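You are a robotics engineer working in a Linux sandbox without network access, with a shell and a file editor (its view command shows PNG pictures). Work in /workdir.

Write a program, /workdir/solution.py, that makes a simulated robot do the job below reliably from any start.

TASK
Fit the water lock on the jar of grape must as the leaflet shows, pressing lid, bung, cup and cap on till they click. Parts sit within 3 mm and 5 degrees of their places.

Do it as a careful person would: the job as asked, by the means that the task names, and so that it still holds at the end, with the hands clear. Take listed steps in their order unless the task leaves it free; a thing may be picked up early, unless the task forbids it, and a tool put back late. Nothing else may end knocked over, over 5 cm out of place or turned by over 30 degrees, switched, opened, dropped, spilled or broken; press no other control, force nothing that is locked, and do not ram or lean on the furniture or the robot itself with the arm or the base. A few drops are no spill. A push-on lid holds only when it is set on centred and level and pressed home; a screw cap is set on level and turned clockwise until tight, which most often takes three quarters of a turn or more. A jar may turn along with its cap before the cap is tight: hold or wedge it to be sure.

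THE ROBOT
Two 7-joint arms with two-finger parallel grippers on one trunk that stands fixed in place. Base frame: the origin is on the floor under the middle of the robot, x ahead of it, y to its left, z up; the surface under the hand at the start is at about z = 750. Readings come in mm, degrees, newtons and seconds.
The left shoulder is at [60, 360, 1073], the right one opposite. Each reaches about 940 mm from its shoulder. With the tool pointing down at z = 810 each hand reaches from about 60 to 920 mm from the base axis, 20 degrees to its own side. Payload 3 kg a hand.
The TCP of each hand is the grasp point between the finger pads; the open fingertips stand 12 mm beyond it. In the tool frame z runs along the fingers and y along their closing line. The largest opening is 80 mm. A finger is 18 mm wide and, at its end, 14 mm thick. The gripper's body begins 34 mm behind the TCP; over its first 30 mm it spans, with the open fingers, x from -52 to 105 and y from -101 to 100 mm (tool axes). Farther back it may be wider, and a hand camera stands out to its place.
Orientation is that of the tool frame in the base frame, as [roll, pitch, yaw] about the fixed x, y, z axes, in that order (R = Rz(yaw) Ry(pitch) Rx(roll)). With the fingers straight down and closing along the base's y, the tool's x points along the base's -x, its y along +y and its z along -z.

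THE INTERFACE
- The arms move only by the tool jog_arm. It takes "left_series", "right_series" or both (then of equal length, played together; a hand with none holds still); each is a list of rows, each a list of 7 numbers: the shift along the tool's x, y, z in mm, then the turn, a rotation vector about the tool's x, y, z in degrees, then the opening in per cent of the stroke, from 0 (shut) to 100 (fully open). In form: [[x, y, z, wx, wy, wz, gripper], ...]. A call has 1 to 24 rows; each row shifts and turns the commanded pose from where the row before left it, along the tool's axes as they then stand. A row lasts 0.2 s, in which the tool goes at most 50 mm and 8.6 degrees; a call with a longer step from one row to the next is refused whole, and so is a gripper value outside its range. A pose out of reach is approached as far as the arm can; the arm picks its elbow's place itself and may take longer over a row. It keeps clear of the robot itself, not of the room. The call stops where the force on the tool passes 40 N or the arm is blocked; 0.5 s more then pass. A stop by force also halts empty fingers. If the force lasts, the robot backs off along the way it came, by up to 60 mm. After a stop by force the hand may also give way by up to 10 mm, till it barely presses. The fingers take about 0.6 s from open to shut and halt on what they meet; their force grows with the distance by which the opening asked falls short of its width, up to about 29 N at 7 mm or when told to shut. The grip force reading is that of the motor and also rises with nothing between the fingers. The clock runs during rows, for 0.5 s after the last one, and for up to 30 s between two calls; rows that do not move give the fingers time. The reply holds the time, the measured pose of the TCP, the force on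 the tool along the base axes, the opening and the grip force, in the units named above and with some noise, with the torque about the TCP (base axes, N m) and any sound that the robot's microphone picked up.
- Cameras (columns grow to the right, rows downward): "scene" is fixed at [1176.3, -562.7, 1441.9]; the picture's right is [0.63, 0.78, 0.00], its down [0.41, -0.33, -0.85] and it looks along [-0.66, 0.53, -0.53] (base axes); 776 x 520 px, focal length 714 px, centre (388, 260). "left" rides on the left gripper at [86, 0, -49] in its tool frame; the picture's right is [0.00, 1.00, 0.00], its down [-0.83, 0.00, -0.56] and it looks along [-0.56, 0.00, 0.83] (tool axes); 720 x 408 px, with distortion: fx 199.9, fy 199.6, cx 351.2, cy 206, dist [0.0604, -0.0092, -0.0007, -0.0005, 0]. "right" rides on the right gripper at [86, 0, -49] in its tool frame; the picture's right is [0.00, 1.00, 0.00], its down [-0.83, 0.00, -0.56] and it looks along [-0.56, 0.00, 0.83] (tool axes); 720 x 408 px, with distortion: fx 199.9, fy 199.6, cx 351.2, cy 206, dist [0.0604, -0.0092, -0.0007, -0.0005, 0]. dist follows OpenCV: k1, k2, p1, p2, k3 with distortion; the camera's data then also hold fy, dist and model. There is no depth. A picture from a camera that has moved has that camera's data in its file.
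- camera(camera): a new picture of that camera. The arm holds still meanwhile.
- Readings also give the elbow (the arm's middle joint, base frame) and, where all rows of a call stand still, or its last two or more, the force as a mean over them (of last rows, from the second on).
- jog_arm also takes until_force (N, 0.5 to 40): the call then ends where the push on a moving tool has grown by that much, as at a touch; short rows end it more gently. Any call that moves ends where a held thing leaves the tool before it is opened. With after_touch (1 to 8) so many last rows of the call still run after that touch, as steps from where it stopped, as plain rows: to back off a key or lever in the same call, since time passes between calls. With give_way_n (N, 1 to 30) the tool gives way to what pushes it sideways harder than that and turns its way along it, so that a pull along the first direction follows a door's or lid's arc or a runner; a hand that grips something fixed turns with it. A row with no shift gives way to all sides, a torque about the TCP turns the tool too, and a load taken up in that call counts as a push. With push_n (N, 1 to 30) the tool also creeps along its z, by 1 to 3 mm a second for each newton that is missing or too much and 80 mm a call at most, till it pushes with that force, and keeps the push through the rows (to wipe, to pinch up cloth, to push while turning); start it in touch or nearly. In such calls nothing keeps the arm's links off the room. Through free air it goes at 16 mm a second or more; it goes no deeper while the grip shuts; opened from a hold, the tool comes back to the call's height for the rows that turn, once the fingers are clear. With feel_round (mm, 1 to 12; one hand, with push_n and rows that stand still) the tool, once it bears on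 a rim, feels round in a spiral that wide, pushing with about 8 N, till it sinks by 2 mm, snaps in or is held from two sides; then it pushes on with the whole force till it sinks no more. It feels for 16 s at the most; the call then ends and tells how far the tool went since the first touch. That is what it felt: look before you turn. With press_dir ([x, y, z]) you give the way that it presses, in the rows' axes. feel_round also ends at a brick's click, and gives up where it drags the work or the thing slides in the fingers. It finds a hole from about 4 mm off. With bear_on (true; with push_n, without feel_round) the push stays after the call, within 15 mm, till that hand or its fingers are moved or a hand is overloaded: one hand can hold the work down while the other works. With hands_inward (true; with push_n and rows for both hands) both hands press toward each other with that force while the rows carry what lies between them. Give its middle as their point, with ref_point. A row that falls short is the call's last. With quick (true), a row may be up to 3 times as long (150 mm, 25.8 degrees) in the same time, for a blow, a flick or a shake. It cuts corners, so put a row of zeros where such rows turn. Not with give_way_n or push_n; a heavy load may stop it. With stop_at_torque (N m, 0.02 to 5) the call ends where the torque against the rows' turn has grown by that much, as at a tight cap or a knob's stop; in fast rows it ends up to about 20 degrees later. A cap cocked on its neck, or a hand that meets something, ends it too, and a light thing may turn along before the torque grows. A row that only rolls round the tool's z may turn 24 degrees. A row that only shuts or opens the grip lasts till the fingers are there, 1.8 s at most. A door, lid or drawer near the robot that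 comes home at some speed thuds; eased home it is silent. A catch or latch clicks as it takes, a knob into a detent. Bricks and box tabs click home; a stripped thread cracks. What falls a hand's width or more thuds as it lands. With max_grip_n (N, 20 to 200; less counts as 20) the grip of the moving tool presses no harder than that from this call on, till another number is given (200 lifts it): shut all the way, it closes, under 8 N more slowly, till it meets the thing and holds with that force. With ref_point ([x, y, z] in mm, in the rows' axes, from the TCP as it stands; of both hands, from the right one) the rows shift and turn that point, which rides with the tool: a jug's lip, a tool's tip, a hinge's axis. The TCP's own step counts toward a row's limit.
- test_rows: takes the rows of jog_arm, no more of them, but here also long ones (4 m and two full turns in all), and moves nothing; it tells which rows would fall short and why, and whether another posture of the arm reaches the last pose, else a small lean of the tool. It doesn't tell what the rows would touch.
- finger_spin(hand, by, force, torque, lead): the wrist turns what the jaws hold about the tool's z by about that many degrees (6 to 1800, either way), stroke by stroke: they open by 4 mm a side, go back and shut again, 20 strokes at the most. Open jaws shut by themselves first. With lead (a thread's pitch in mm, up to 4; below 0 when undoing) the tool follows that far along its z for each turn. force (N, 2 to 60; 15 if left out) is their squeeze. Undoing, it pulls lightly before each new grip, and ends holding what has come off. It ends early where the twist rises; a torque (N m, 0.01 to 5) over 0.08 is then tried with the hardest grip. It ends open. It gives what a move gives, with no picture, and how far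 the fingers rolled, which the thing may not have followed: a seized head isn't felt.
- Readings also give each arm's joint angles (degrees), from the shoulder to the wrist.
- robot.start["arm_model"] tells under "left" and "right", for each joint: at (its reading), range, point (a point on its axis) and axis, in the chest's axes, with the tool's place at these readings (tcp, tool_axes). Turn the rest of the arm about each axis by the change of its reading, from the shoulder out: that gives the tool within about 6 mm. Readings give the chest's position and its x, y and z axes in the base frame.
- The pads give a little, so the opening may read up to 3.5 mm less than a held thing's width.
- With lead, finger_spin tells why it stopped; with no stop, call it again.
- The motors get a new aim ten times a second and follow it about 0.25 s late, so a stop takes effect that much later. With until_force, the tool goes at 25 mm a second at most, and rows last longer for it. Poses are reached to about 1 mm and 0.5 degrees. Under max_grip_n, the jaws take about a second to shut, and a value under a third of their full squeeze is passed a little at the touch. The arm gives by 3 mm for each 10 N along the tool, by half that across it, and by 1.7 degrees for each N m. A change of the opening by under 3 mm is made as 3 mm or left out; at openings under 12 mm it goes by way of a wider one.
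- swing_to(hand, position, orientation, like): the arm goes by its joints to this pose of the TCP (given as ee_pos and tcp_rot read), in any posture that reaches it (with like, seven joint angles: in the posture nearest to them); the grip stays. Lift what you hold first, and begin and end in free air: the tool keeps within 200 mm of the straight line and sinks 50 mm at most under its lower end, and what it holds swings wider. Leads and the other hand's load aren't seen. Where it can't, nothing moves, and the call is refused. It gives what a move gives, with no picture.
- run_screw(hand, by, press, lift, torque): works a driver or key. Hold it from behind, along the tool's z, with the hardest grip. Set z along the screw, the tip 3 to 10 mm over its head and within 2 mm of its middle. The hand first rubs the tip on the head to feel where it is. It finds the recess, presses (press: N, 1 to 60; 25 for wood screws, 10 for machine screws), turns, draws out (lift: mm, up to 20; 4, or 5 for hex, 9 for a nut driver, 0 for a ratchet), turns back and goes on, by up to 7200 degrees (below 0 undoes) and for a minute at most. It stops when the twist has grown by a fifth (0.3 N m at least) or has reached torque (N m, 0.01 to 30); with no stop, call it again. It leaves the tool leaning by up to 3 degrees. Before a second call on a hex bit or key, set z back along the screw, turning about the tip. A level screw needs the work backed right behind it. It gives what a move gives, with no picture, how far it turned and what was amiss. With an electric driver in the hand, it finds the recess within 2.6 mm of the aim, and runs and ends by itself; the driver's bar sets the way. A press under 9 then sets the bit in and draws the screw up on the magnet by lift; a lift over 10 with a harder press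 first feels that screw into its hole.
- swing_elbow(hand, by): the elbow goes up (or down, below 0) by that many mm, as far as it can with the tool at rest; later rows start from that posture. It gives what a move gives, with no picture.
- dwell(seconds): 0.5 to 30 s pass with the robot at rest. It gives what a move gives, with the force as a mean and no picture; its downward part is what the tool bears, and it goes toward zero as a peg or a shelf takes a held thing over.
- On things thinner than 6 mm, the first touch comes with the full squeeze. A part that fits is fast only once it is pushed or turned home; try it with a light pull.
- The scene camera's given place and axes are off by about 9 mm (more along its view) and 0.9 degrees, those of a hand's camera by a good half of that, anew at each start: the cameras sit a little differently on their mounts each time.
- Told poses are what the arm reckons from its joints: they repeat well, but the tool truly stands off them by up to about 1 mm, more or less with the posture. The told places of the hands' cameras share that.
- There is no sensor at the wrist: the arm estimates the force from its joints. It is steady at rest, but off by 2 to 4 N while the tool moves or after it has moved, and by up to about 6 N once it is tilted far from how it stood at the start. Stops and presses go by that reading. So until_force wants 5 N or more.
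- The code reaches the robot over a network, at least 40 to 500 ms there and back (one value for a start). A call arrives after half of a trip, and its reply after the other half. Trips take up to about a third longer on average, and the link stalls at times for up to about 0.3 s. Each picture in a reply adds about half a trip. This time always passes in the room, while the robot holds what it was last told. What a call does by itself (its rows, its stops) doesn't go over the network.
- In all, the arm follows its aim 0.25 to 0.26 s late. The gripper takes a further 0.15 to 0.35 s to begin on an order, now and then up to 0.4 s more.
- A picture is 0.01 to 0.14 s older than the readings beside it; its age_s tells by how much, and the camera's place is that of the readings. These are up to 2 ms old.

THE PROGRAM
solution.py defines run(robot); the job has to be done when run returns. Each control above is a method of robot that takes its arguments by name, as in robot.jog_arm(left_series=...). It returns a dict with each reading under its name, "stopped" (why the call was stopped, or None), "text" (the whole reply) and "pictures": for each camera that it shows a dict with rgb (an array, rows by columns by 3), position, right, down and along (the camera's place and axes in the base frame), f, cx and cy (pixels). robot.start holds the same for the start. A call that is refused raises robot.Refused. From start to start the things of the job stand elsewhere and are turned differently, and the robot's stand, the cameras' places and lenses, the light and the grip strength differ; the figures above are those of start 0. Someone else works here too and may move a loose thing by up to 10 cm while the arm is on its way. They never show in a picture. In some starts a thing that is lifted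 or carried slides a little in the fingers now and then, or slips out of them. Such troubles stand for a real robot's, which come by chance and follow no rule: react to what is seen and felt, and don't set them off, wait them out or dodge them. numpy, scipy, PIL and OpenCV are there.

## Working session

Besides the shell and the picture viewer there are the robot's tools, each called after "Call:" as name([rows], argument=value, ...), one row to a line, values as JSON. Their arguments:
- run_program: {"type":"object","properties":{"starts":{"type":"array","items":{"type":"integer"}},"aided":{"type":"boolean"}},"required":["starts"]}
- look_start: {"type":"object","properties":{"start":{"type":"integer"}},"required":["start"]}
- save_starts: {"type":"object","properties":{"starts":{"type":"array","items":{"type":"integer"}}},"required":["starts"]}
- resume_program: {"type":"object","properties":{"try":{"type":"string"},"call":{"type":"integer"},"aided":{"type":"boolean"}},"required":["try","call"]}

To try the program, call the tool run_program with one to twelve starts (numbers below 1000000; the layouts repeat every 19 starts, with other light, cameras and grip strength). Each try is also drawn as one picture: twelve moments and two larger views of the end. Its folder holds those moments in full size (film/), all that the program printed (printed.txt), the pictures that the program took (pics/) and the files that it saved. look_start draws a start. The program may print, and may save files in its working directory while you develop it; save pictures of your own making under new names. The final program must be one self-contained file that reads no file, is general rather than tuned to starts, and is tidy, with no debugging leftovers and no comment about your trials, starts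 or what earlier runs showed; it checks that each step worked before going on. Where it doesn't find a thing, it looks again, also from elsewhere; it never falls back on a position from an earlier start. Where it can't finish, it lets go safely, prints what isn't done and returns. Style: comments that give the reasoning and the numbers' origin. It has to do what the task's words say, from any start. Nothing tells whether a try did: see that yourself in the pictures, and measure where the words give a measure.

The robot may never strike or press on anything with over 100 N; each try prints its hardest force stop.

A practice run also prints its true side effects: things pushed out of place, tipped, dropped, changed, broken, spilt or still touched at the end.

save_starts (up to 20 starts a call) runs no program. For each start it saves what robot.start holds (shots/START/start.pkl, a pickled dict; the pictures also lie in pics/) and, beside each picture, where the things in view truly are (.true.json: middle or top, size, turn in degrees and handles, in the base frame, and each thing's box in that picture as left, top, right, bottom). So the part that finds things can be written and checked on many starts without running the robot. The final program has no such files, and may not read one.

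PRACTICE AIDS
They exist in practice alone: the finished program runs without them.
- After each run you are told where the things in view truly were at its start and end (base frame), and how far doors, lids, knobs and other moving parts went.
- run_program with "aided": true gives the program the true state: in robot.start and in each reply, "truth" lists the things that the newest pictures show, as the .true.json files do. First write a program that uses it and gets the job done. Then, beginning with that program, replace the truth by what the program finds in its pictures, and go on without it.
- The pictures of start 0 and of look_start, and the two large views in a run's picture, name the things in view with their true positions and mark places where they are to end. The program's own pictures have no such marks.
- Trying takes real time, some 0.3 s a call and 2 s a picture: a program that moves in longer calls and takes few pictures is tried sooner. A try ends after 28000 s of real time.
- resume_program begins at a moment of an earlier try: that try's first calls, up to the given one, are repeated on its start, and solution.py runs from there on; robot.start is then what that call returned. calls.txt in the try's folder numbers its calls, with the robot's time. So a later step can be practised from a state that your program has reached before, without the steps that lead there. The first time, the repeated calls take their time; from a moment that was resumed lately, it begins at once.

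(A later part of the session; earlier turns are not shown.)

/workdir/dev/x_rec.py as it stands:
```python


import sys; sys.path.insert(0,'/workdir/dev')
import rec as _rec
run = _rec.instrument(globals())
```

```bash
cd /workdir; ls dev; wc -l dev/p*.py; cat dev/build.sh
```

```text
__pycache__
a.txt
b.txt
base.py
build.sh
data.py
leaf.png
m0.png
m1.png
m2.png
m3.png
m4.png
mont.py
p1.py
p2.py
p3.py
p4.py
p5.py
p6.py
p7.py
p8.py
parts.png
rec.py
replay.py
scenes.pkl
t_close.py
t_col.py
t_col2.py
t_crop.py
t_dbg.py
t_ends.py
t_find.py
t_fit.py
t_hand.py
t_hand2.py
t_held.py
t_insp.py
t_job.py
t_lvl.py
t_margin.py
t_overlay.py
t_plan.py
t_raw.py
t_run.py
t_scene.py
t_shape.py
t_show.py
t_slide.py
t_sq.py
t_sq2.py
t_vote.py
t_why.py
t_why2.py
t_x.py
t_y.py
v.png
v2.png
x_probe.py
x_rec.py
x_survey.py
   95 dev/p1.py
  185 dev/p2.py
  128 dev/p3.py
  225 dev/p4.py
  307 dev/p5.py
  232 dev/p6.py
  109 dev/p7.py
  632 dev/p8.py
 1913 total
#!/bin/sh
# build.sh dev -> with recorder; build.sh -> final
cd /workdir/dev
python - "$1" <<'P'
import sys,glob
s='\n\n\n'.join(open(f).read().strip('\n') for f in sorted(glob.glob('p[0-9].py')))+'\n'
if sys.argv[1]=='dev': s+=open('x_rec.py').read()
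open('/workdir/solution.py','w').write(s)
compile(s,'solution.py','exec')
P
```

```bash
cd /workdir/dev; cat p8*.py
```

```text
# ------------------------------------------------------------------------------------- the job

# Nothing on the table stands higher than the leaflet, so the survey keeps over this roof.
ROOF = Block("roof", shift([700, 0, TABLE]), [(500, 275), (-500, 275), (-500, 0), (500, 0)], 2400)
# Survey views for the left hand, as the eye's place from the jar and the tool's yaw; the right
# hand's are mirrored.  They go round the jar, so that nothing stays behind it.
SURVEY = (((-150, 100, 1140), 0), ((-10, 240, 1130), -80), ((120, 70, 1140), -160))
# Close looks at the stack, as (mm toward the robot, mm up) from a part's top.  The bell shows only
# through the cup's mouth, so it needs the steep ones.
CLOSE_EYES, STEEP_EYES = ((80, 110), (110, 150)), ((45, 122), (60, 160))
BELL_RISE = 30.0             # the bell is let go at most this far over its seat


def flat_ways(name):
    """The ways to put a part down: standing, or lying with its top toward the robot, as that is
    the easiest to take for seating.  The cup can't stand on its stem."""
    standing = [np.eye(4)] * (name != "cup")
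    lying = [turn(Z, yaw) @ turn(Y, LYING[name][0]) for yaw in (180, 135, 225, 90, 270) if name in LYING]
    return [Round(name, T) for T in standing + lying]


class Job:
    def __init__(self, robot):
        self.driver = Driver(robot)
        self.lenses = {hand: Lens() for hand in HANDS}
        self.first = {name: View(picture, Lens()) for name, picture in robot.start["pictures"].items()}
        self.mounts = {hand: inv(self.first[hand].told) @ self.driver.tool(hand) for hand in HANDS}
        self.things = {}                         # each thing by its name, as last seen
        self.home = []                           # the parts that are fitted
        self.views = []                          # the newest survey
        self.taken = None                        # the held part as it was taken, in the tool frame
        self.hand = HANDS[0]                     # the hand that worked last
        self.unchecked = ORDER[1:]               # later parts that may have to be moved first
        self.setbacks = self.touches = 0         # troubles with, and finishing touches to, this part

    # -- what is where
    @property
    def next(self):
        return ORDER[len(self.home)]

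    def around(self, *left_out):
        return [thing for name, thing in self.things.items() if name not in left_out]

    def seat(self, name, rise=0.0):
        return Round(name, moved(self.things["jar"].T, (SEAT[name] + rise) * Z))

    def stack(self, turn_of=None):
        """The jar and what is fixed on it, now or at a part's turn; the bell is loose."""
        below = ORDER[:ORDER.index(turn_of)] if turn_of else self.home
        return [self.things["jar"]] + [self.seat(name) for name in below if name != "bell"]

    def entry(self, name):
        """How far over its seat the part is when its foot is level with the stack's top."""
        return max(thing.top[2] for thing in self.stack()) - self.seat(name).T[2, 3]

    def keep_stack(self, guess):
        self.things["jar"] = Round("jar", shift([*guess.things[-1].middle[:2], guess.things[0].T[2, 3]]))
        self.things.update({name: self.seat(name) for name in self.home})

    # -- looking
    def look(self, hand):
        view = View(self.driver.call("camera", camera=hand)["pictures"][hand], self.lenses[hand],
                    gap=self.driver.gap(hand))
        view.tool = view.told @ self.mounts[hand]
        return view

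    def look_from(self, hand, eyes, target, yaw, things):
        """A picture of the target from the first of the eyes that the arm reaches with ease."""
        driver = self.driver
        yaws, tilts = (a.ravel() for a in np.meshgrid(np.arange(-180, 180, 20), np.arange(-50, 41, 10)))
        for eye in eyes:
            tools = tool_down(yaw + yaws, tilts)
            tools[:, :3, 3] = eye - tools[:, :3, :3] @ CAMERA_AT
            # The picture is freest a little above its middle, away from the fingers.
            off = angle_between(unit(target - eye) @ tools[:, :3, :3], CAMERA_ALONG + [0.15, 0, 0.1])
            fit_for_it = (off < 25) & (driver.hand_room(hand, tools, things, driver.OPEN) > 10)
            if fit_for_it.any():
                q, cost = driver.postures(hand, tools[fit_for_it], things)
                cost += (off[fit_for_it] / 20) ** 2 + np.abs(yaws[fit_for_it]) / 40
                if cost.min() < 6:
                    with contextlib.suppress(NoWay):
                        driver.bring(hand, q[cost.argmin()], things)
                        driver.jaws(hand, driver.OPEN)
                        return [self.look(hand)]
        return []

    def look_down_on(self, top, eyes):
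        """Two close pictures of a place on the stack from different sides.  The eyes are given
        as (mm toward the robot, mm up) from it, in the order of preference."""
        views = []
        for hand, yaw in itertools.product((self.hand, other(self.hand)), (0, -70)):
            yaw *= SIDE[hand]
            if len(views) < 2 and self.driver.load[hand] is None:
                places = [top + turn(Z, yaw)[:3, :3] @ [-back, 0, up] for back, up in eyes]
                views += self.look_from(hand, places, top, yaw, self.around())
        return views

    def survey(self, centre):
        views = []
        for hand in HANDS:
            if self.driver.load[hand] is None:
                mirror = np.array([1, SIDE[hand], 1])
                for eye, yaw in SURVEY:
                    eyes = [centre + eye * mirror - back * X for back in (0, 50, 100, 150)]
                    views += self.look_from(hand, eyes, centre + mirror * [0, 60, TABLE],
                                            SIDE[hand] * yaw, [ROOF])
        for lens in self.lenses.values():
            own = [view.table_colour() for view in views if view.lens is lens]
            if lens.table_colour is None and own:
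                lens.table_colour = np.median(own, 0)
        return views

    def take_stock(self):
        """Find everything afresh; for what is missing, look again from further to the sides."""
        driver = self.driver
        for hand in HANDS:
            if driver.hand_room(hand, driver.tool(hand), [ROOF], driver.OPEN, driver.load[hand]) < 10:
                driver.park(hand, self.around())
        jar = self.things.get("jar") or find_jar(list(self.first.values()), False)
        centre = np.array([650.0, 0, 0]) if jar is None else jar.middle * [1, 1, 0]
        if any(driver.load.values()):
            return self.find_jar_again(centre)
        loose = ORDER[len(self.home):]
        self.things, self.views = {}, []
        for aside in (0, 250, -250, 500, -500):
            views = self.survey(centre + aside * Y)
            self.views += views
            if "board" not in self.things:
                self.find_fixtures(self.views)
            if "board" in self.things:
                self.find_loose([name for name in loose if name not in self.things], views,
                                centre + aside * Y)
                if aside == 0 and self.next not in self.things:
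                    self.inspect(self.seat(self.next), FOUND[self.next], views)
                # The long search is kept for the part whose turn it is.
                if self.next in self.things:
                    return
        raise Trouble(f"the {self.next if 'board' in self.things else 'jar'} was not found")

    def find_jar_again(self, centre):
        """While one hand is full, the other's pictures are too few to find more than the jar."""
        views = self.survey(centre)
        jar = views and find_jar(views, "lid" in self.home)
        if not jar:
            raise Trouble("the jar was not found")
        self.things["jar"] = jar
        self.fit_fixtures(self.things["board"], [], views, (12, 9, 6, 4, 3, 2))

    def fit_fixtures(self, board, guesses, views, reaches):
        """The jar and the board are large and plain: they set the cameras right for all the rest."""
        stack = Guess(self.stack(), (10, 10, 0.4), 0.15)
        board = Guess([board], (10, 10, 0.3), (0.1, 0.1, 3))
        fit([stack, board] + guesses, views, self.around("jar", "board", "holder", *ORDER),
            reaches, calibrate=True)
        self.keep_stack(stack)
        self.things["board"] = board.things[0]

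    def find_fixtures(self, views):
        jar = find_jar(views, "lid" in self.home)
        board = jar and find_board(views, [jar], jar.middle)
        if not board:
            return
        self.things["jar"] = jar
        self.fit_fixtures(board, [], views, (12, 9, 6, 4, 3, 2))
        tall = self.stack()
        leaflet = find_leaflet(views, tall, jar.middle)
        if leaflet:
            guess = Guess([leaflet], (8, 8, 0.5), (0.3, 0.3, 3))
            fit([guess], views, tall, (6, 4, 3, 2))
            self.things["leaflet"] = guess.things[0]
        holder = find_holder(views, self.around("board"), self.things["board"])
        if holder:
            self.things["holder"] = holder

    def find_loose(self, names, views, centre):
        if not views:
            return
        tall, board = self.stack() + self.around("jar", "board", "holder", *ORDER), self.things["board"]
        parts = [find_part(name, views, tall, centre) for name in names]
        guesses = [Guess([at_rest(part, board)], (3, 3, 1), (2, 2, 4)) for part in parts if part]
        self.fit_fixtures(board, guesses, views, (3, 2, 1.5))
        self.things.update({g.things[0].name: at_rest(g.things[0], board) for g in guesses})
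        if "bell" in names and "bell" in self.things:
            self.tell_ends_apart(views)

    def tell_ends_apart(self, views):
        """The survey may have seen neither end of a lying bell, so one is looked into from close by."""
        bell, others, close = self.things["bell"], self.around("bell", "board"), []
        free = [hand for hand in HANDS if self.driver.load[hand] is None]
        ends = sorted((bell.axis, -bell.axis), key=lambda end: end[0]) if abs(bell.axis[2]) < 0.5 else []
        for end, hand in itertools.product(ends, sorted(free, key=lambda hand: -SIDE[hand] * bell.middle[1])):
            eyes = [bell.middle + far * unit(end + Z) for far in (180, 240, 320)]
            close = close or self.look_from(hand, eyes, bell.middle, 0, self.around())
        if close:
            newest, _ = track([bell], close, others, (2, 2, 4))
            if newest.agreement > FOUND["bell"]:
                bell, views = newest.things[0], close
        self.things["bell"] = at_rest(right_way_round(bell, views, others), self.things["board"])

    # -- planning
    def direct_carries(self, part):
        """Ways to take the part as it lies and to seat it with the same grasp when its turn has
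        come, the best first."""
        name, stack = part.name, self.stack(part.name)
        things = stack + self.around("jar", *ORDER[:ORDER.index(name) + 1])
        goal = self.seat(name, BELL_RISE * (name == "bell"))
        grips = seating_grips(name, goal, stack)
        takes = [hold for hand in HANDS for hold in holds(self.driver, hand, part, grips, things)]
        return carries(self.driver, takes, grips, goal, things)

    def free_places(self, part, ways):
        """Poses in which the part could rest on bare ground with room all round, the best first."""
        board, jar = self.things["board"], self.things["jar"]
        spots = np.array([jar.middle * [1, 1, 0] + [x, y, BOARD - 4]
                          for x in range(-300, 151, 25) for y in range(-400, 401, 25)])
        size = np.hypot(part.radius, part.height / 2)
        rims = spots[:, None] + ring(size + 12, 0)
        on_board = (board.distance(rims) < 0).all(1)
        spots[:, 2] = np.where(on_board, BOARD, TABLE)
        others = self.around(part.name, "board")
        bare = np.where(on_board, *(votes(ground, self.views, self.stack(), spots[:, None] + disc(size + 12, 0))
                                    .mean(1) for ground in ("board", "table")))
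        room = np.min([thing.distance(spots + 20 * Z) - (50 if thing.middle[2] > 800 else 0)
                       for thing in others], 0)
        cost = (2 * want(room, size + 15, size + 70) + np.abs(spots[:, 0] - 580) / 150
                + np.linalg.norm(spots - part.middle, axis=1) / 300)
        cost[(bare < 0.6) | (~on_board & (board.distance(spots + 4 * Z) < size + 25))] = np.inf
        for _ in range(4):
            if np.isfinite(cost.min()):
                spot = spots[cost.argmin()]
                cost[np.linalg.norm(spots - spot, axis=1) < 80] = np.inf
                for way in ways:
                    yield way.at(moved(way.T, [*(spot - way.middle)[:2], spot[2] - way.lowest()]))

    def better_place(self, part, takes, grips, cost_now):
        """(take, leave, place) that moves the part to where it is easier to take; else None."""
        best = None
        for place in itertools.islice(self.free_places(part, flat_ways(part.name)), 14):
            moves = carries(self.driver, takes, grips, place, self.around(part.name))
            then = moves and self.direct_carries(place)
            # A second handling has to be worth its own risk.
            if then and max(moves[0][0], then[0][0]) + 1.5 < cost_now:
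                cost_now, best = max(moves[0][0], then[0][0]) + 1.5, (*moves[0][1:], place)
                if cost_now < min(take.cost for take in takes) + 3:
                    break
        return best

    # -- taking and leaving
    def measure_loose(self, name, hand, views):
        """Fit a loose part to one more close picture; it may have been moved since the last."""
        views.append(self.look(hand))
        newest, every = track([self.things[name]], views, self.around(name, "board"), (2, 2, 4))
        if newest.agreement < 0.7 * FOUND[name] or np.linalg.norm(newest.change[:3]) > 12:
            raise Trouble(f"the {name} is not where it was seen")
        self.things[name] = at_rest(every.things[0], self.things["board"])
        return every.things[0].middle

    def take(self, name, hold):
        driver, hand, views = self.driver, hold.hand, []
        grip = inv(self.things[name].T) @ hold.tool
        self.hand = hand
        driver.bring(hand, hold.above, self.around())
        driver.jaws(hand, hold.opening)
        for height in (22, 0):
            self.measure_loose(name, hand, views)
            if driver.line(hand, moved(self.things[name].T @ grip, height * Z), 5, until_force=8):
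                raise Trouble(f"the fingers met something on their way to the {name}")
        driver.settle(hand, self.things[name].T @ grip)
        middle = self.measure_loose(name, hand, views)
        driver.jaws(hand, 0)
        self.check_grip(hand, name)
        # The part is put where this camera saw it, so that the camera's own error drops out when
        # it aims.  The jaws draw its axis into the plane midway between them.
        part = self.things.pop(name)
< truncated lines 275-321 >
...t puts the held part at the goal, rolled as near to a pose as can be."""
        tools = goal.T @ turn(Z, np.arange(0, 360, 0.5)) @ inv(self.driver.load[hand].T)
        return tools[np.sum(tools[:, :3, :3] * like[:3, :3], (1, 2)).argmax()]

    def let_go(self, hand):
        driver = self.driver
        part, driver.load[hand] = driver.load[hand], None
        self.things[part.name] = part.at(driver.tool(hand) @ part.T)
        driver.jaws(hand, 2 * BAND[part.name][0] + 9)
        driver.line(hand, moved(driver.tool(hand), APPROACH * Z), 12)

    def put_down(self, place, hold):
        driver, hand = self.driver, hold.hand
        driver.bring(hand, hold.above, self.around())
        self.measure_held(hand)
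        tool = self.tool_for(hand, place, hold.tool)
        if not driver.line(hand, moved(tool, 10 * Z), 12, until_force=8):
            driver.line(hand, moved(tool, -1 * Z), 1.5, until_force=5)
        self.let_go(hand)

    def set_aside(self, hand):
        """Put what the hand holds on a free place."""
        part = self.driver.load[hand]
        for place in self.free_places(part.at(self.driver.tool(hand) @ part.T), flat_ways(part.name)):
            for hold in self.leaves(hand, place):
                return self.put_down(place, hold)
        raise Trouble(f"there is no place to put the {part.name} down")

    def relocate(self, name, ways):
        """Move a part that is hard to take and seat by these ways; tells whether it was moved."""
        part, cost = self.things[name], ways[0][0] if ways else np.inf
        if cost < 4.5:
            return False
        grips = all_grips(name)
        takes = [hold for hand in HANDS for hold in holds(self.driver, hand, part, grips, self.around(name))]
        move = takes and self.better_place(part, takes, grips, cost)
        if not move:
            return False
        print(f"Moving the {name} to a better place.")
        self.take(name, move[0])
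        self.put_down(move[2], move[1])
        self.take_stock()
        return True

    def prepare(self, name):
        """Before the stack grows and is in the arms' way, see to a part that will be hard to take,
        or that teeters on the board's edge and would roll away at a jolt."""
        part = self.things.get(name)
        if part:
            self.relocate(name, [] if teeters(part, self.things["board"]) else self.direct_carries(part))

    def fetch(self, name):
        """Take the part so that it can be seated, or else move it to where that can be done."""
        ways = self.direct_carries(self.things[name])
        if self.relocate(name, ways):
            return
        if not ways:
            raise Trouble(f"no hand can take the {name} where it lies")
        # After two setbacks with the best grasp, the next best are tried.
        ways = [way for way in ways if way[0] < ways[0][0] + 2]
        self.take(name, ways[self.setbacks // 2 % len(ways)][1])

    # -- fitting
    def reaches(self, hand, tool):
        """Whether the hand can go straight to a pose nearby, clear of everything."""
        driver = self.driver
        way = blend(driver.tool(hand), tool, 4)
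        return (np.isfinite(driver.follow(hand, driver.joints(hand)[None], way[:, None], self.around())[1][0])
                and driver.hand_room(hand, way, self.around(), driver.gap(hand), driver.load[hand]).min() > 6)

    def aim(self, name, hold):
        """Measure the held part and the stack in the same pictures, so that the camera's own
        error drops out; ends just over the stack, and gives the tool pose for the part at home."""
        driver, hand, views = self.driver, hold.hand, []
        driver.bring(hand, hold.above, self.around())
        above, entry = driver.tool(hand), self.entry(name)

        def look_at(tool, least):
            driver.settle(hand, tool, 1.0)
            views.append(self.measure_held(hand))
            newest, every = track(self.stack(), views, [], 0.15)
            if newest.agreement > 0.35:
                self.keep_stack(every)
            elif newest.agreement > least or newest.seen < 25:
                views.pop()
            else:
                raise Trouble("the jar is not where it was seen")

        # The first picture has to show the stack well.  With the fingers down, the part hides less
        # of it from further over the jar; a hand that leans far sees more of it from further back.
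        toward = -unit(above[:3, :3] @ CAMERA_AT * [1, 1, 0])
        steps = (45, 25) if angle_between(above[:3, 2], -Z) < 45 else (-70, -35)
        look_at(next((T for T in (moved(above, by * toward) for by in steps)
                      if self.reaches(hand, T)), above), 0.35)
        # From very close, the clear cup's faint edges often fit poorly; such a picture is left out.
        for rise in (25, 7):
            look_at(self.tool_for(hand, self.seat(name, entry + rise), hold.tool), 0.15)
        tool = self.tool_for(hand, self.seat(name), hold.tool)
        driver.settle(hand, moved(tool, (entry + 3) * Z))
        return tool

    def press_till_click(self, hand):
        """The parts click at 16 to 24 N; the push is raised only as far as needed."""
        for newtons in (16, 24, 30):
            if self.driver.clicks < 1:
                self.driver.press(hand, newtons, 8)

    def press_home(self, name, hold):
        driver, hand = self.driver, hold.hand
        tool = self.aim(name, hold)

        def height():
            return (driver.tool(hand) - tool)[2, 3]

        driver.clicks = 0
        if not driver.line(hand, moved(tool, -7 * Z), 2, until_force=6) and not driver.clicks:
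            raise Trouble(f"the {name} met nothing on its way down")
        # A part that has gone in is first felt on its catch, some 3 mm over its seat.
        if height() > 6:
            driver.press(hand, 16, 6, feel_round=4)
            if height() > self.entry(name) - 3.5 and driver.clicks < 1:
                raise Trouble(f"the {name} stayed on the rim")
        self.press_till_click(hand)
        self.let_go(hand)

    def drop_in(self, name, hold):
        """The cup is too narrow for the fingers beside the bell, so they let go just over its rim."""
        driver, hand = self.driver, hold.hand
        tool = self.aim(name, hold)
        fingers = finger_balls(driver.gap(hand))
        lowest = (apply(tool, fingers[:, :3])[:, 2] - fingers[:, 3]).min()
        rim = self.seat("cup").top[2]
        tool = moved(tool, max(0, rim + 2 - lowest) * Z)
        if driver.line(hand, tool, 3, until_force=5):
            raise Trouble("the bell met something on its way into the cup")
        driver.settle(hand, tool, 0.25)
        self.let_go(hand)
        self.things[name] = self.seat(name)

    def fit_held(self, hand):
        name = self.driver.load[hand].name
        leaves = self.leaves(hand, self.seat(name, BELL_RISE * (name == "bell")))
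        if not leaves or self.setbacks % 3 == 2:
            self.set_aside(hand)
            raise Trouble(f"the {name} was put down to be taken afresh")
        (self.drop_in if name == "bell" else self.press_home)(name, leaves[0])

    # -- checking and finishing
    def offset(self, part):
        """How far a part is from its seat: aside (mm), up (mm), and its tilt (degrees)."""
        off = part.middle - self.seat(part.name).middle
        return np.linalg.norm(off[:2]), off[2], angle_between(part.axis, Z)

    def inspect(self, part, least, survey=()):
        """Measure a part that should be on the stack, in two close pictures.  If less than this
        share of its outline is met there, it is looked for all over the stack."""
        name = part.name
        self.things[name] = part
        views = self.look_down_on(part.top, STEEP_EYES if name == "bell" else CLOSE_EYES)
        del self.things[name]
        if not views:
            raise Trouble(f"no hand can look at the {name}")
        # Of the bell only the top is seen, which tells little about its tilt.
        stack, guess = Guess(self.stack(), (3, 3, 2), 0.15), Guess([part], 3, 0.5 if name == "bell" else 3)
        fit([stack, guess], views, reaches=(8, 6, 4, 3, 2, 1.5))
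        if guess.agreement > least:
            self.keep_stack(stack)
            self.things[name] = guess.things[0]
        elif part := find_perched(name, [*views, *survey], self.stack()):
            # A bell that leans in the cup is dealt with as if it stood upright under its top.
            upright = name == "bell" and part.top[2] < self.seat("cup").top[2]
            self.things[name] = part.at(shift(part.top - part.height * Z)) if upright else part

    def touch_top(self, part, gap, yaws, aside=np.zeros(3)):
        """Set the fingertips on a part's top, fingers down; gives the hand."""
        driver, things = self.driver, self.around()
        tools = moved(tool_down(yaws, 0), part.top + aside + FINGER_TIP * Z)
        options = []
        for hand in HANDS:
            q, cost = driver.postures(hand, tools, things)
            above, worst = driver.follow(hand, q, [moved(tools, APPROACH * Z)], things)
            # The hand that looked at the part shares its camera's error, so it is preferred.
            cost = np.maximum(cost, worst) + 3 * (hand != self.hand)
            options.append((cost.min(), hand, above[cost.argmin()], tools[cost.argmin()]))
        cost, hand, above, tool = min(options, key=lambda option: option[0])
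        if not np.isfinite(cost):
            raise Trouble(f"no hand reaches the {part.name}'s top")
        driver.bring(hand, above, things)
        driver.jaws(hand, gap)
        driver.settle(hand, moved(tool, 18 * Z))
        if not driver.line(hand, moved(tool, -5 * Z), 2, until_force=5):
            raise Trouble(f"the fingers did not meet the {part.name}")
        if driver.tool(hand)[2, 3] - tool[2, 3] > 6:
            raise Trouble(f"the fingers met something over the {part.name}")
        return hand

    def press_from_above(self, part):
        """Let go, a part is free to centre itself; the fingertips span its top's rim."""
        hand = self.touch_top(part, 2 * BAND[part.name][0] - 20, np.arange(-180, 180, 20))
        self.press_till_click(hand)
        self.lift(hand)
        if self.driver.clicks > 0:
            self.things[part.name] = self.seat(part.name)

    def nudge(self, bell):
        """Drag the bell to the middle by its top.  The shut fingers just fit into the cup, with
        the most room along the tool's x, so that is laid along the way."""
        driver, seat = self.driver, self.seat("bell")
        off = (bell.middle - seat.middle) * [1, 1, 0]
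        yaw = np.degrees(np.arctan2(off[1], off[0]))
        hand = self.touch_top(bell, 0, yaw + np.array([0, 180]), -off / 2)
        driver.line(hand, moved(driver.tool(hand), -off), 0.7)
        self.lift(hand)
        self.things["bell"] = bell.at(moved(bell.T, -off / 2))

    def finish(self, name):
        """Look at a part that is on the stack: it is home, or gets a touch, or is taken again."""
        self.inspect(self.things[name], 0.7 * FOUND[name])
        if name not in self.things:
            raise Trouble(f"the {name} is not seen where it was left")
        part = self.things[name]
        aside, rise, tilt = self.offset(part)
        if name == "bell":
            # Of the 3 mm allowed, some are kept for the error in measuring, which is about 0.5 mm.
            in_cup = -6 < rise < 4
            home = in_cup and aside < (1.6 if self.touches < 2 else 2.5)
            mend = self.nudge if in_cup else None
        else:
            # A part that has clicked is centred; the lid hides the jar's rim that it is compared with.
            home = self.driver.clicks > 0 and aside < (8 if name == "lid" else 3) and abs(rise) < 3 and tilt < 5
            mend = self.press_from_above if aside < 4 and tilt < 12 else None
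        if home:
            if name == "lid":
                self.things["jar"] = Round("jar", moved(self.things["jar"].T, (
                    part.middle - self.seat(name).middle) * [1, 1, 0]))
            self.home.append(name)
            self.things[name] = self.seat(name)
            self.setbacks = self.touches = self.driver.clicks = 0
            print(f"The {name} is fitted.")
        elif mend and self.touches < (6 if name == "bell" else 3):
            self.touches += 1
            mend(part)
        else:
            self.touches = 0
            self.fetch(name)

    # -- the whole
    def step(self):
        driver, name = self.driver, self.next
        busy = [hand for hand in HANDS if driver.load[hand]]
        if busy and driver.load[busy[0]].name != name:
            self.set_aside(busy[0])
            self.take_stock()
        elif busy:
            self.fit_held(busy[0])
        elif name not in self.things:
            self.take_stock()
        elif self.unchecked:
            self.prepare(self.unchecked[0])
            self.unchecked = self.unchecked[1:]
        elif self.offset(self.things[name])[0] < 12:
            self.finish(name)
        else:
            self.fetch(name)

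    def back_off(self):
        """After a trouble: let go of what was not properly taken, and draw a low hand straight up."""
        driver = self.driver
        for hand in HANDS:
            if driver.load[hand] and driver.gap(hand) < 2 * BAND[driver.load[hand].name][0] - 11:
                driver.load[hand] = None
            if driver.tool(hand)[2, 3] < 1060:
                if driver.load[hand] is None and driver.asked[hand] == 0 and driver.gap(hand) > 5:
                    driver.jaws(hand, driver.gap(hand) + 16)
                self.lift(hand)

    def run(self):
        lost, troubles = False, []
        for _ in range(70):
            if len(self.home) == len(ORDER) or len(troubles) > 12 or troubles[-4:] == troubles[-1:] * 4 != []:
                break
            try:
                if lost:
                    self.back_off()
                    self.take_stock()
                lost = False
                self.step()
            except Trouble as trouble:
                print(f"Trouble: {trouble}.")
                troubles.append(str(trouble))
                lost, self.setbacks = True, self.setbacks + 1
        self.wind_up(lost)

    def wind_up(self, lost):
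        """Leave nothing in the hands and the hands clear, and say what is not done."""
        driver = self.driver
        for hand in HANDS:
            try:
                if lost:
                    self.back_off()
                if driver.load[hand] and "board" in self.things:
                    self.set_aside(hand)
                driver.park(hand, self.around() if "board" in self.things else [ROOF])
            except Trouble as trouble:
                print(f"Trouble: {trouble}.")
            lost = False
        left = ORDER[len(self.home):]
        print("Not done: " + ", ".join(left) + " not fitted." if left else "The water lock is fitted.")


def run(robot):
    Job(robot).run()
```

```bash
cd /workdir/dev; sed -n 268,325p p8.py; cat p7.py
```

```text
        driver.settle(hand, self.things[name].T @ grip)
        middle = self.measure_loose(name, hand, views)
        driver.jaws(hand, 0)
        self.check_grip(hand, name)
        # The part is put where this camera saw it, so that the camera's own error drops out when
        # it aims.  The jaws draw its axis into the plane midway between them.
        part = self.things.pop(name)
        T = inv(driver.tool(hand)) @ moved(part.T, middle - part.middle)
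        axis, band = unit(T[:3, 2] * [1, 0, 1]), np.clip(grip[2, 3], *BAND[name][1:3])
        foot = (T[:3, 3] + band * T[:3, 2]) * [1, 0, 1] - band * axis
        self.taken = part.at(pose(np.column_stack([np.cross(Y, axis), Y, axis]), foot))
        driver.load[hand] = self.taken
        self.lift(hand)
        self.measure_held(hand, first=True)

    def lift(self, hand):
        """Go straight up.  A part that sticks is let go, as the jar would come up with it."""
        driver = self.driver
        up = moved(driver.tool(hand), APPROACH * Z)
        # The jar weighs about 13 N.
        if driver.line(hand, up, 5, until_force=10) and driver.load[hand]:
            name = driver.load[hand].name
            self.let_go(hand)
            raise Trouble(f"the {name} did not come up with the hand")

    def check_grip(self, hand, name):
        # The pads give by 1 mm, and the soft parts squash by up to 8 more.
        if not -11 < self.driver.gap(hand) - 2 * BAND[name][0] < 2.5:
            self.driver.load[hand] = None
            raise Trouble(f"the jaws read {self.driver.gap(hand):.0f} mm: they don't hold the {name}")

    def measure_held(self, hand, first=False):
        """Take a picture and fit the held part to it; gives the picture."""
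        driver, name = self.driver, self.taken.name
        driver.jaws(hand, 0)
        self.check_grip(hand, name)
        view = self.look(hand)
        guess, slid = fit_in_hand(self.taken, view, first)
        if guess.agreement < 0.5 * FOUND[name]:
            raise Trouble(f"the {name} is not seen as it should be in the hand")
        driver.load[hand] = guess.things[0]
        if first or slid:
            self.taken = guess.things[0]
        view.load = guess.seen_in(view)
        return view

    def leaves(self, hand, goal):
        """How the hand can bring the part to the goal as it now holds it: one hold, or none."""
        grip = Grips(inv(self.driver.load[hand].T)[None], np.zeros(1), np.zeros(1))
        # The last 3 mm are left to the touch.
        return holds(self.driver, hand, goal.at(moved(goal.T, 3 * Z)), grip, self.around())

    def tool_for(self, hand, goal, like):
        """The tool pose that puts the held part at the goal, rolled as near to a pose as can be."""
        tools = goal.T @ turn(Z, np.arange(0, 360, 0.5)) @ inv(self.driver.load[hand].T)
        return tools[np.sum(tools[:, :3, :3] * like[:3, :3], (1, 2)).argmax()]

    def let_go(self, hand):
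# ------------------------------------------------------------------------------ choosing grasps

APPROACH = 55.0              # the hand comes straight down, and goes straight up, this far

# Grips are tool poses in the part's frame; lean is the tool's tilt against the part's axis.
Grips = namedtuple("Grips", "poses leans costs")
Hold = namedtuple("Hold", "cost hand grip lean tool opening above")


def some(grips, which):
    return Grips(*(values[which] for values in grips))


def cheapest_per(groups, costs):
    """Index of the least finite cost in each group; groups has a row of keys for each cost."""
    order = np.argsort(costs)[:np.isfinite(costs).sum()]
    return order[np.unique(groups[order], axis=0, return_index=True)[1]]


def want(room, least, enough):
    """A cost of 1 at the least room that will do, 0 with enough, and no way with less."""
    return np.where(room < least, np.inf, ramp(room, enough, least) ** 2)


def all_grips(name):
    """Every way to close the jaws across a part's band, short of the roll round its axis."""
    radius, low, high, least, wanted = BAND[name]
    lean, across, up = (a.ravel() for a in np.meshgrid(
        np.arange(-170, 181, 10), np.arange(-9, 10, 3), np.arange(low - 9, high + 10, 1.5)))
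    poses = pose(tool_down(0, lean)[:, :3, :3], np.outer(across, X) + np.outer(up, Z))
    line = apply(inv(poses), np.outer(np.arange(low + 0.25, high, 0.5), Z))
    # The pads are 18 x 21 mm; their outer 2 mm are left for errors.
    on_pad = (np.abs(line[..., 0]) < FINGER_HALF - 2) & (np.abs(line[..., 2] - 2) < 9)
    off_middle = np.sum(on_pad * np.abs(line[..., 0]), 1) / on_pad.sum(1).clip(1)
    grips = Grips(poses, lean, want(on_pad.sum(1) / 2, least, wanted) + off_middle / 8)
    grips = some(grips, np.isfinite(grips.costs))
    room = Driver.hand_room("left", moved(grips.poses, 1000 * Z), [Round(name, shift(1000 * Z))],
                            2 * radius + 8)
    return some(grips._replace(costs=grips.costs + want(room, 1.5, 3)), room >= 1.5)


def seating_grips(name, seat, stack):
    """The grips with which the hand stays clear of the stack when the part is on its seat."""
    grips = all_grips(name)
    grips = some(grips, (grips.leans >= -40) & (grips.leans <= 80))
    room = np.minimum(*(Driver.hand_room("left", seat.T @ grips.poses, stack, 2 * BAND[name][0] + more)
                        for more in (0, 12)))
    # Straight grips press best, and with a lean under 0 the part hides its seat from the camera.
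    costs = grips.costs + want(room, 1.5, 3) + (grips.leans / np.where(grips.leans < 0, 25, 50)) ** 2
    if name == "bell":
        costs += ramp(room, 12, 0)             # the more room there is, the less far it will drop
    return some(grips._replace(costs=costs), np.isfinite(costs))


def holds(driver, hand, part, grips, things):
    """For each lean, the best of these grips with which a hand can take or leave the part."""
    width = 2 * BAND[part.name][0]
    rolls = np.arange(0, 360, 15)
    which, roll = (a.ravel() for a in np.meshgrid(np.arange(len(grips.poses)), rolls))
    tools = part.T @ turn(Z, roll) @ grips.poses[which]
    floors = [thing for thing in things if thing.name == "board"]
    others = [thing for thing in things if thing.name != "board"]

    # First only the fingertips' corners against the ground, as that is quick.
    corners = np.array([(x, s * (width / 2 + y), FINGER_TIP) for x in (-FINGER_HALF, FINGER_HALF)
                        for s in (-1, 1) for y in (0, 20)])
    costs = grips.costs[which] + want(clearance(apply(tools, corners), 0, floors), 1.8, 3.5)
    costs[tools[:, 2, 2] > -0.1] = np.inf
    groups = np.column_stack([grips.leans[which], roll, grips.poses[which, 2, 3] // 7])
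    keep = cheapest_per(groups, costs)
    which, tools, groups, costs = which[keep], tools[keep], groups[keep], costs[keep]

    # The open jaws share the room there is between the part and its neighbours.
    way = [moved(tools, up * Z) for up in (0, 15, 35, APPROACH)]
    body = hand_balls(hand)
    costs += 2 * want(np.min([clearance(apply(T, body[:, :3]), body[:, 3], things) for T in way], 0), 1, 12)
    openings, margins, room = width + np.array([7, 12, 18, 26]), [], np.inf
    for opening in (width + 2, *openings):
        balls = finger_balls(opening)
        centres = np.hstack([apply(T, balls[:, :3]) for T in way[:2]])
        radii = np.tile(balls[:, 3], 2)
        on_ground = clearance(centres, radii, floors) < 0.5
        room = np.minimum(room, np.where(on_ground, -1, clearance(centres + 100 * Z, radii, [
            thing.at(moved(thing.T, 100 * Z)) for thing in others])))
        margins.append(np.minimum(room, (opening - width) / 2))
    margins = np.array(margins[1:])
    costs += 2 * want(margins.max(0), 1.0, 8)
    keep = cheapest_per(groups[:, :2], costs)
    if not len(keep):
        return []

    q, effort = driver.postures(hand, tools[keep], things)
    above, worst = driver.follow(hand, q, [T[keep] for T in way[2:]], things)
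    costs = costs[keep] + np.maximum(effort, worst)
    return [Hold(costs[i], hand, which[keep[i]], groups[keep[i], 0], tools[keep[i]],
                 openings[margins[:, keep[i]].argmax()], above[i])
            for i in cheapest_per(groups[keep, :1], costs)]


def carries(driver, takes, grips, goal, things):
    """(cost, take, leave) for those holds on a part with which it can be left at the goal."""
    found = []
    for hand in HANDS:
        own = {take.lean: take for take in takes if take.hand == hand}
        if own:
            used = some(grips, [take.grip for take in own.values()])
            found += [(own[leave.lean].cost + leave.cost, own[leave.lean], leave) for leave in
                      holds(driver, hand, goal, used._replace(costs=0 * used.costs), things)]
    return sorted(found, key=lambda carry: carry[0])
```

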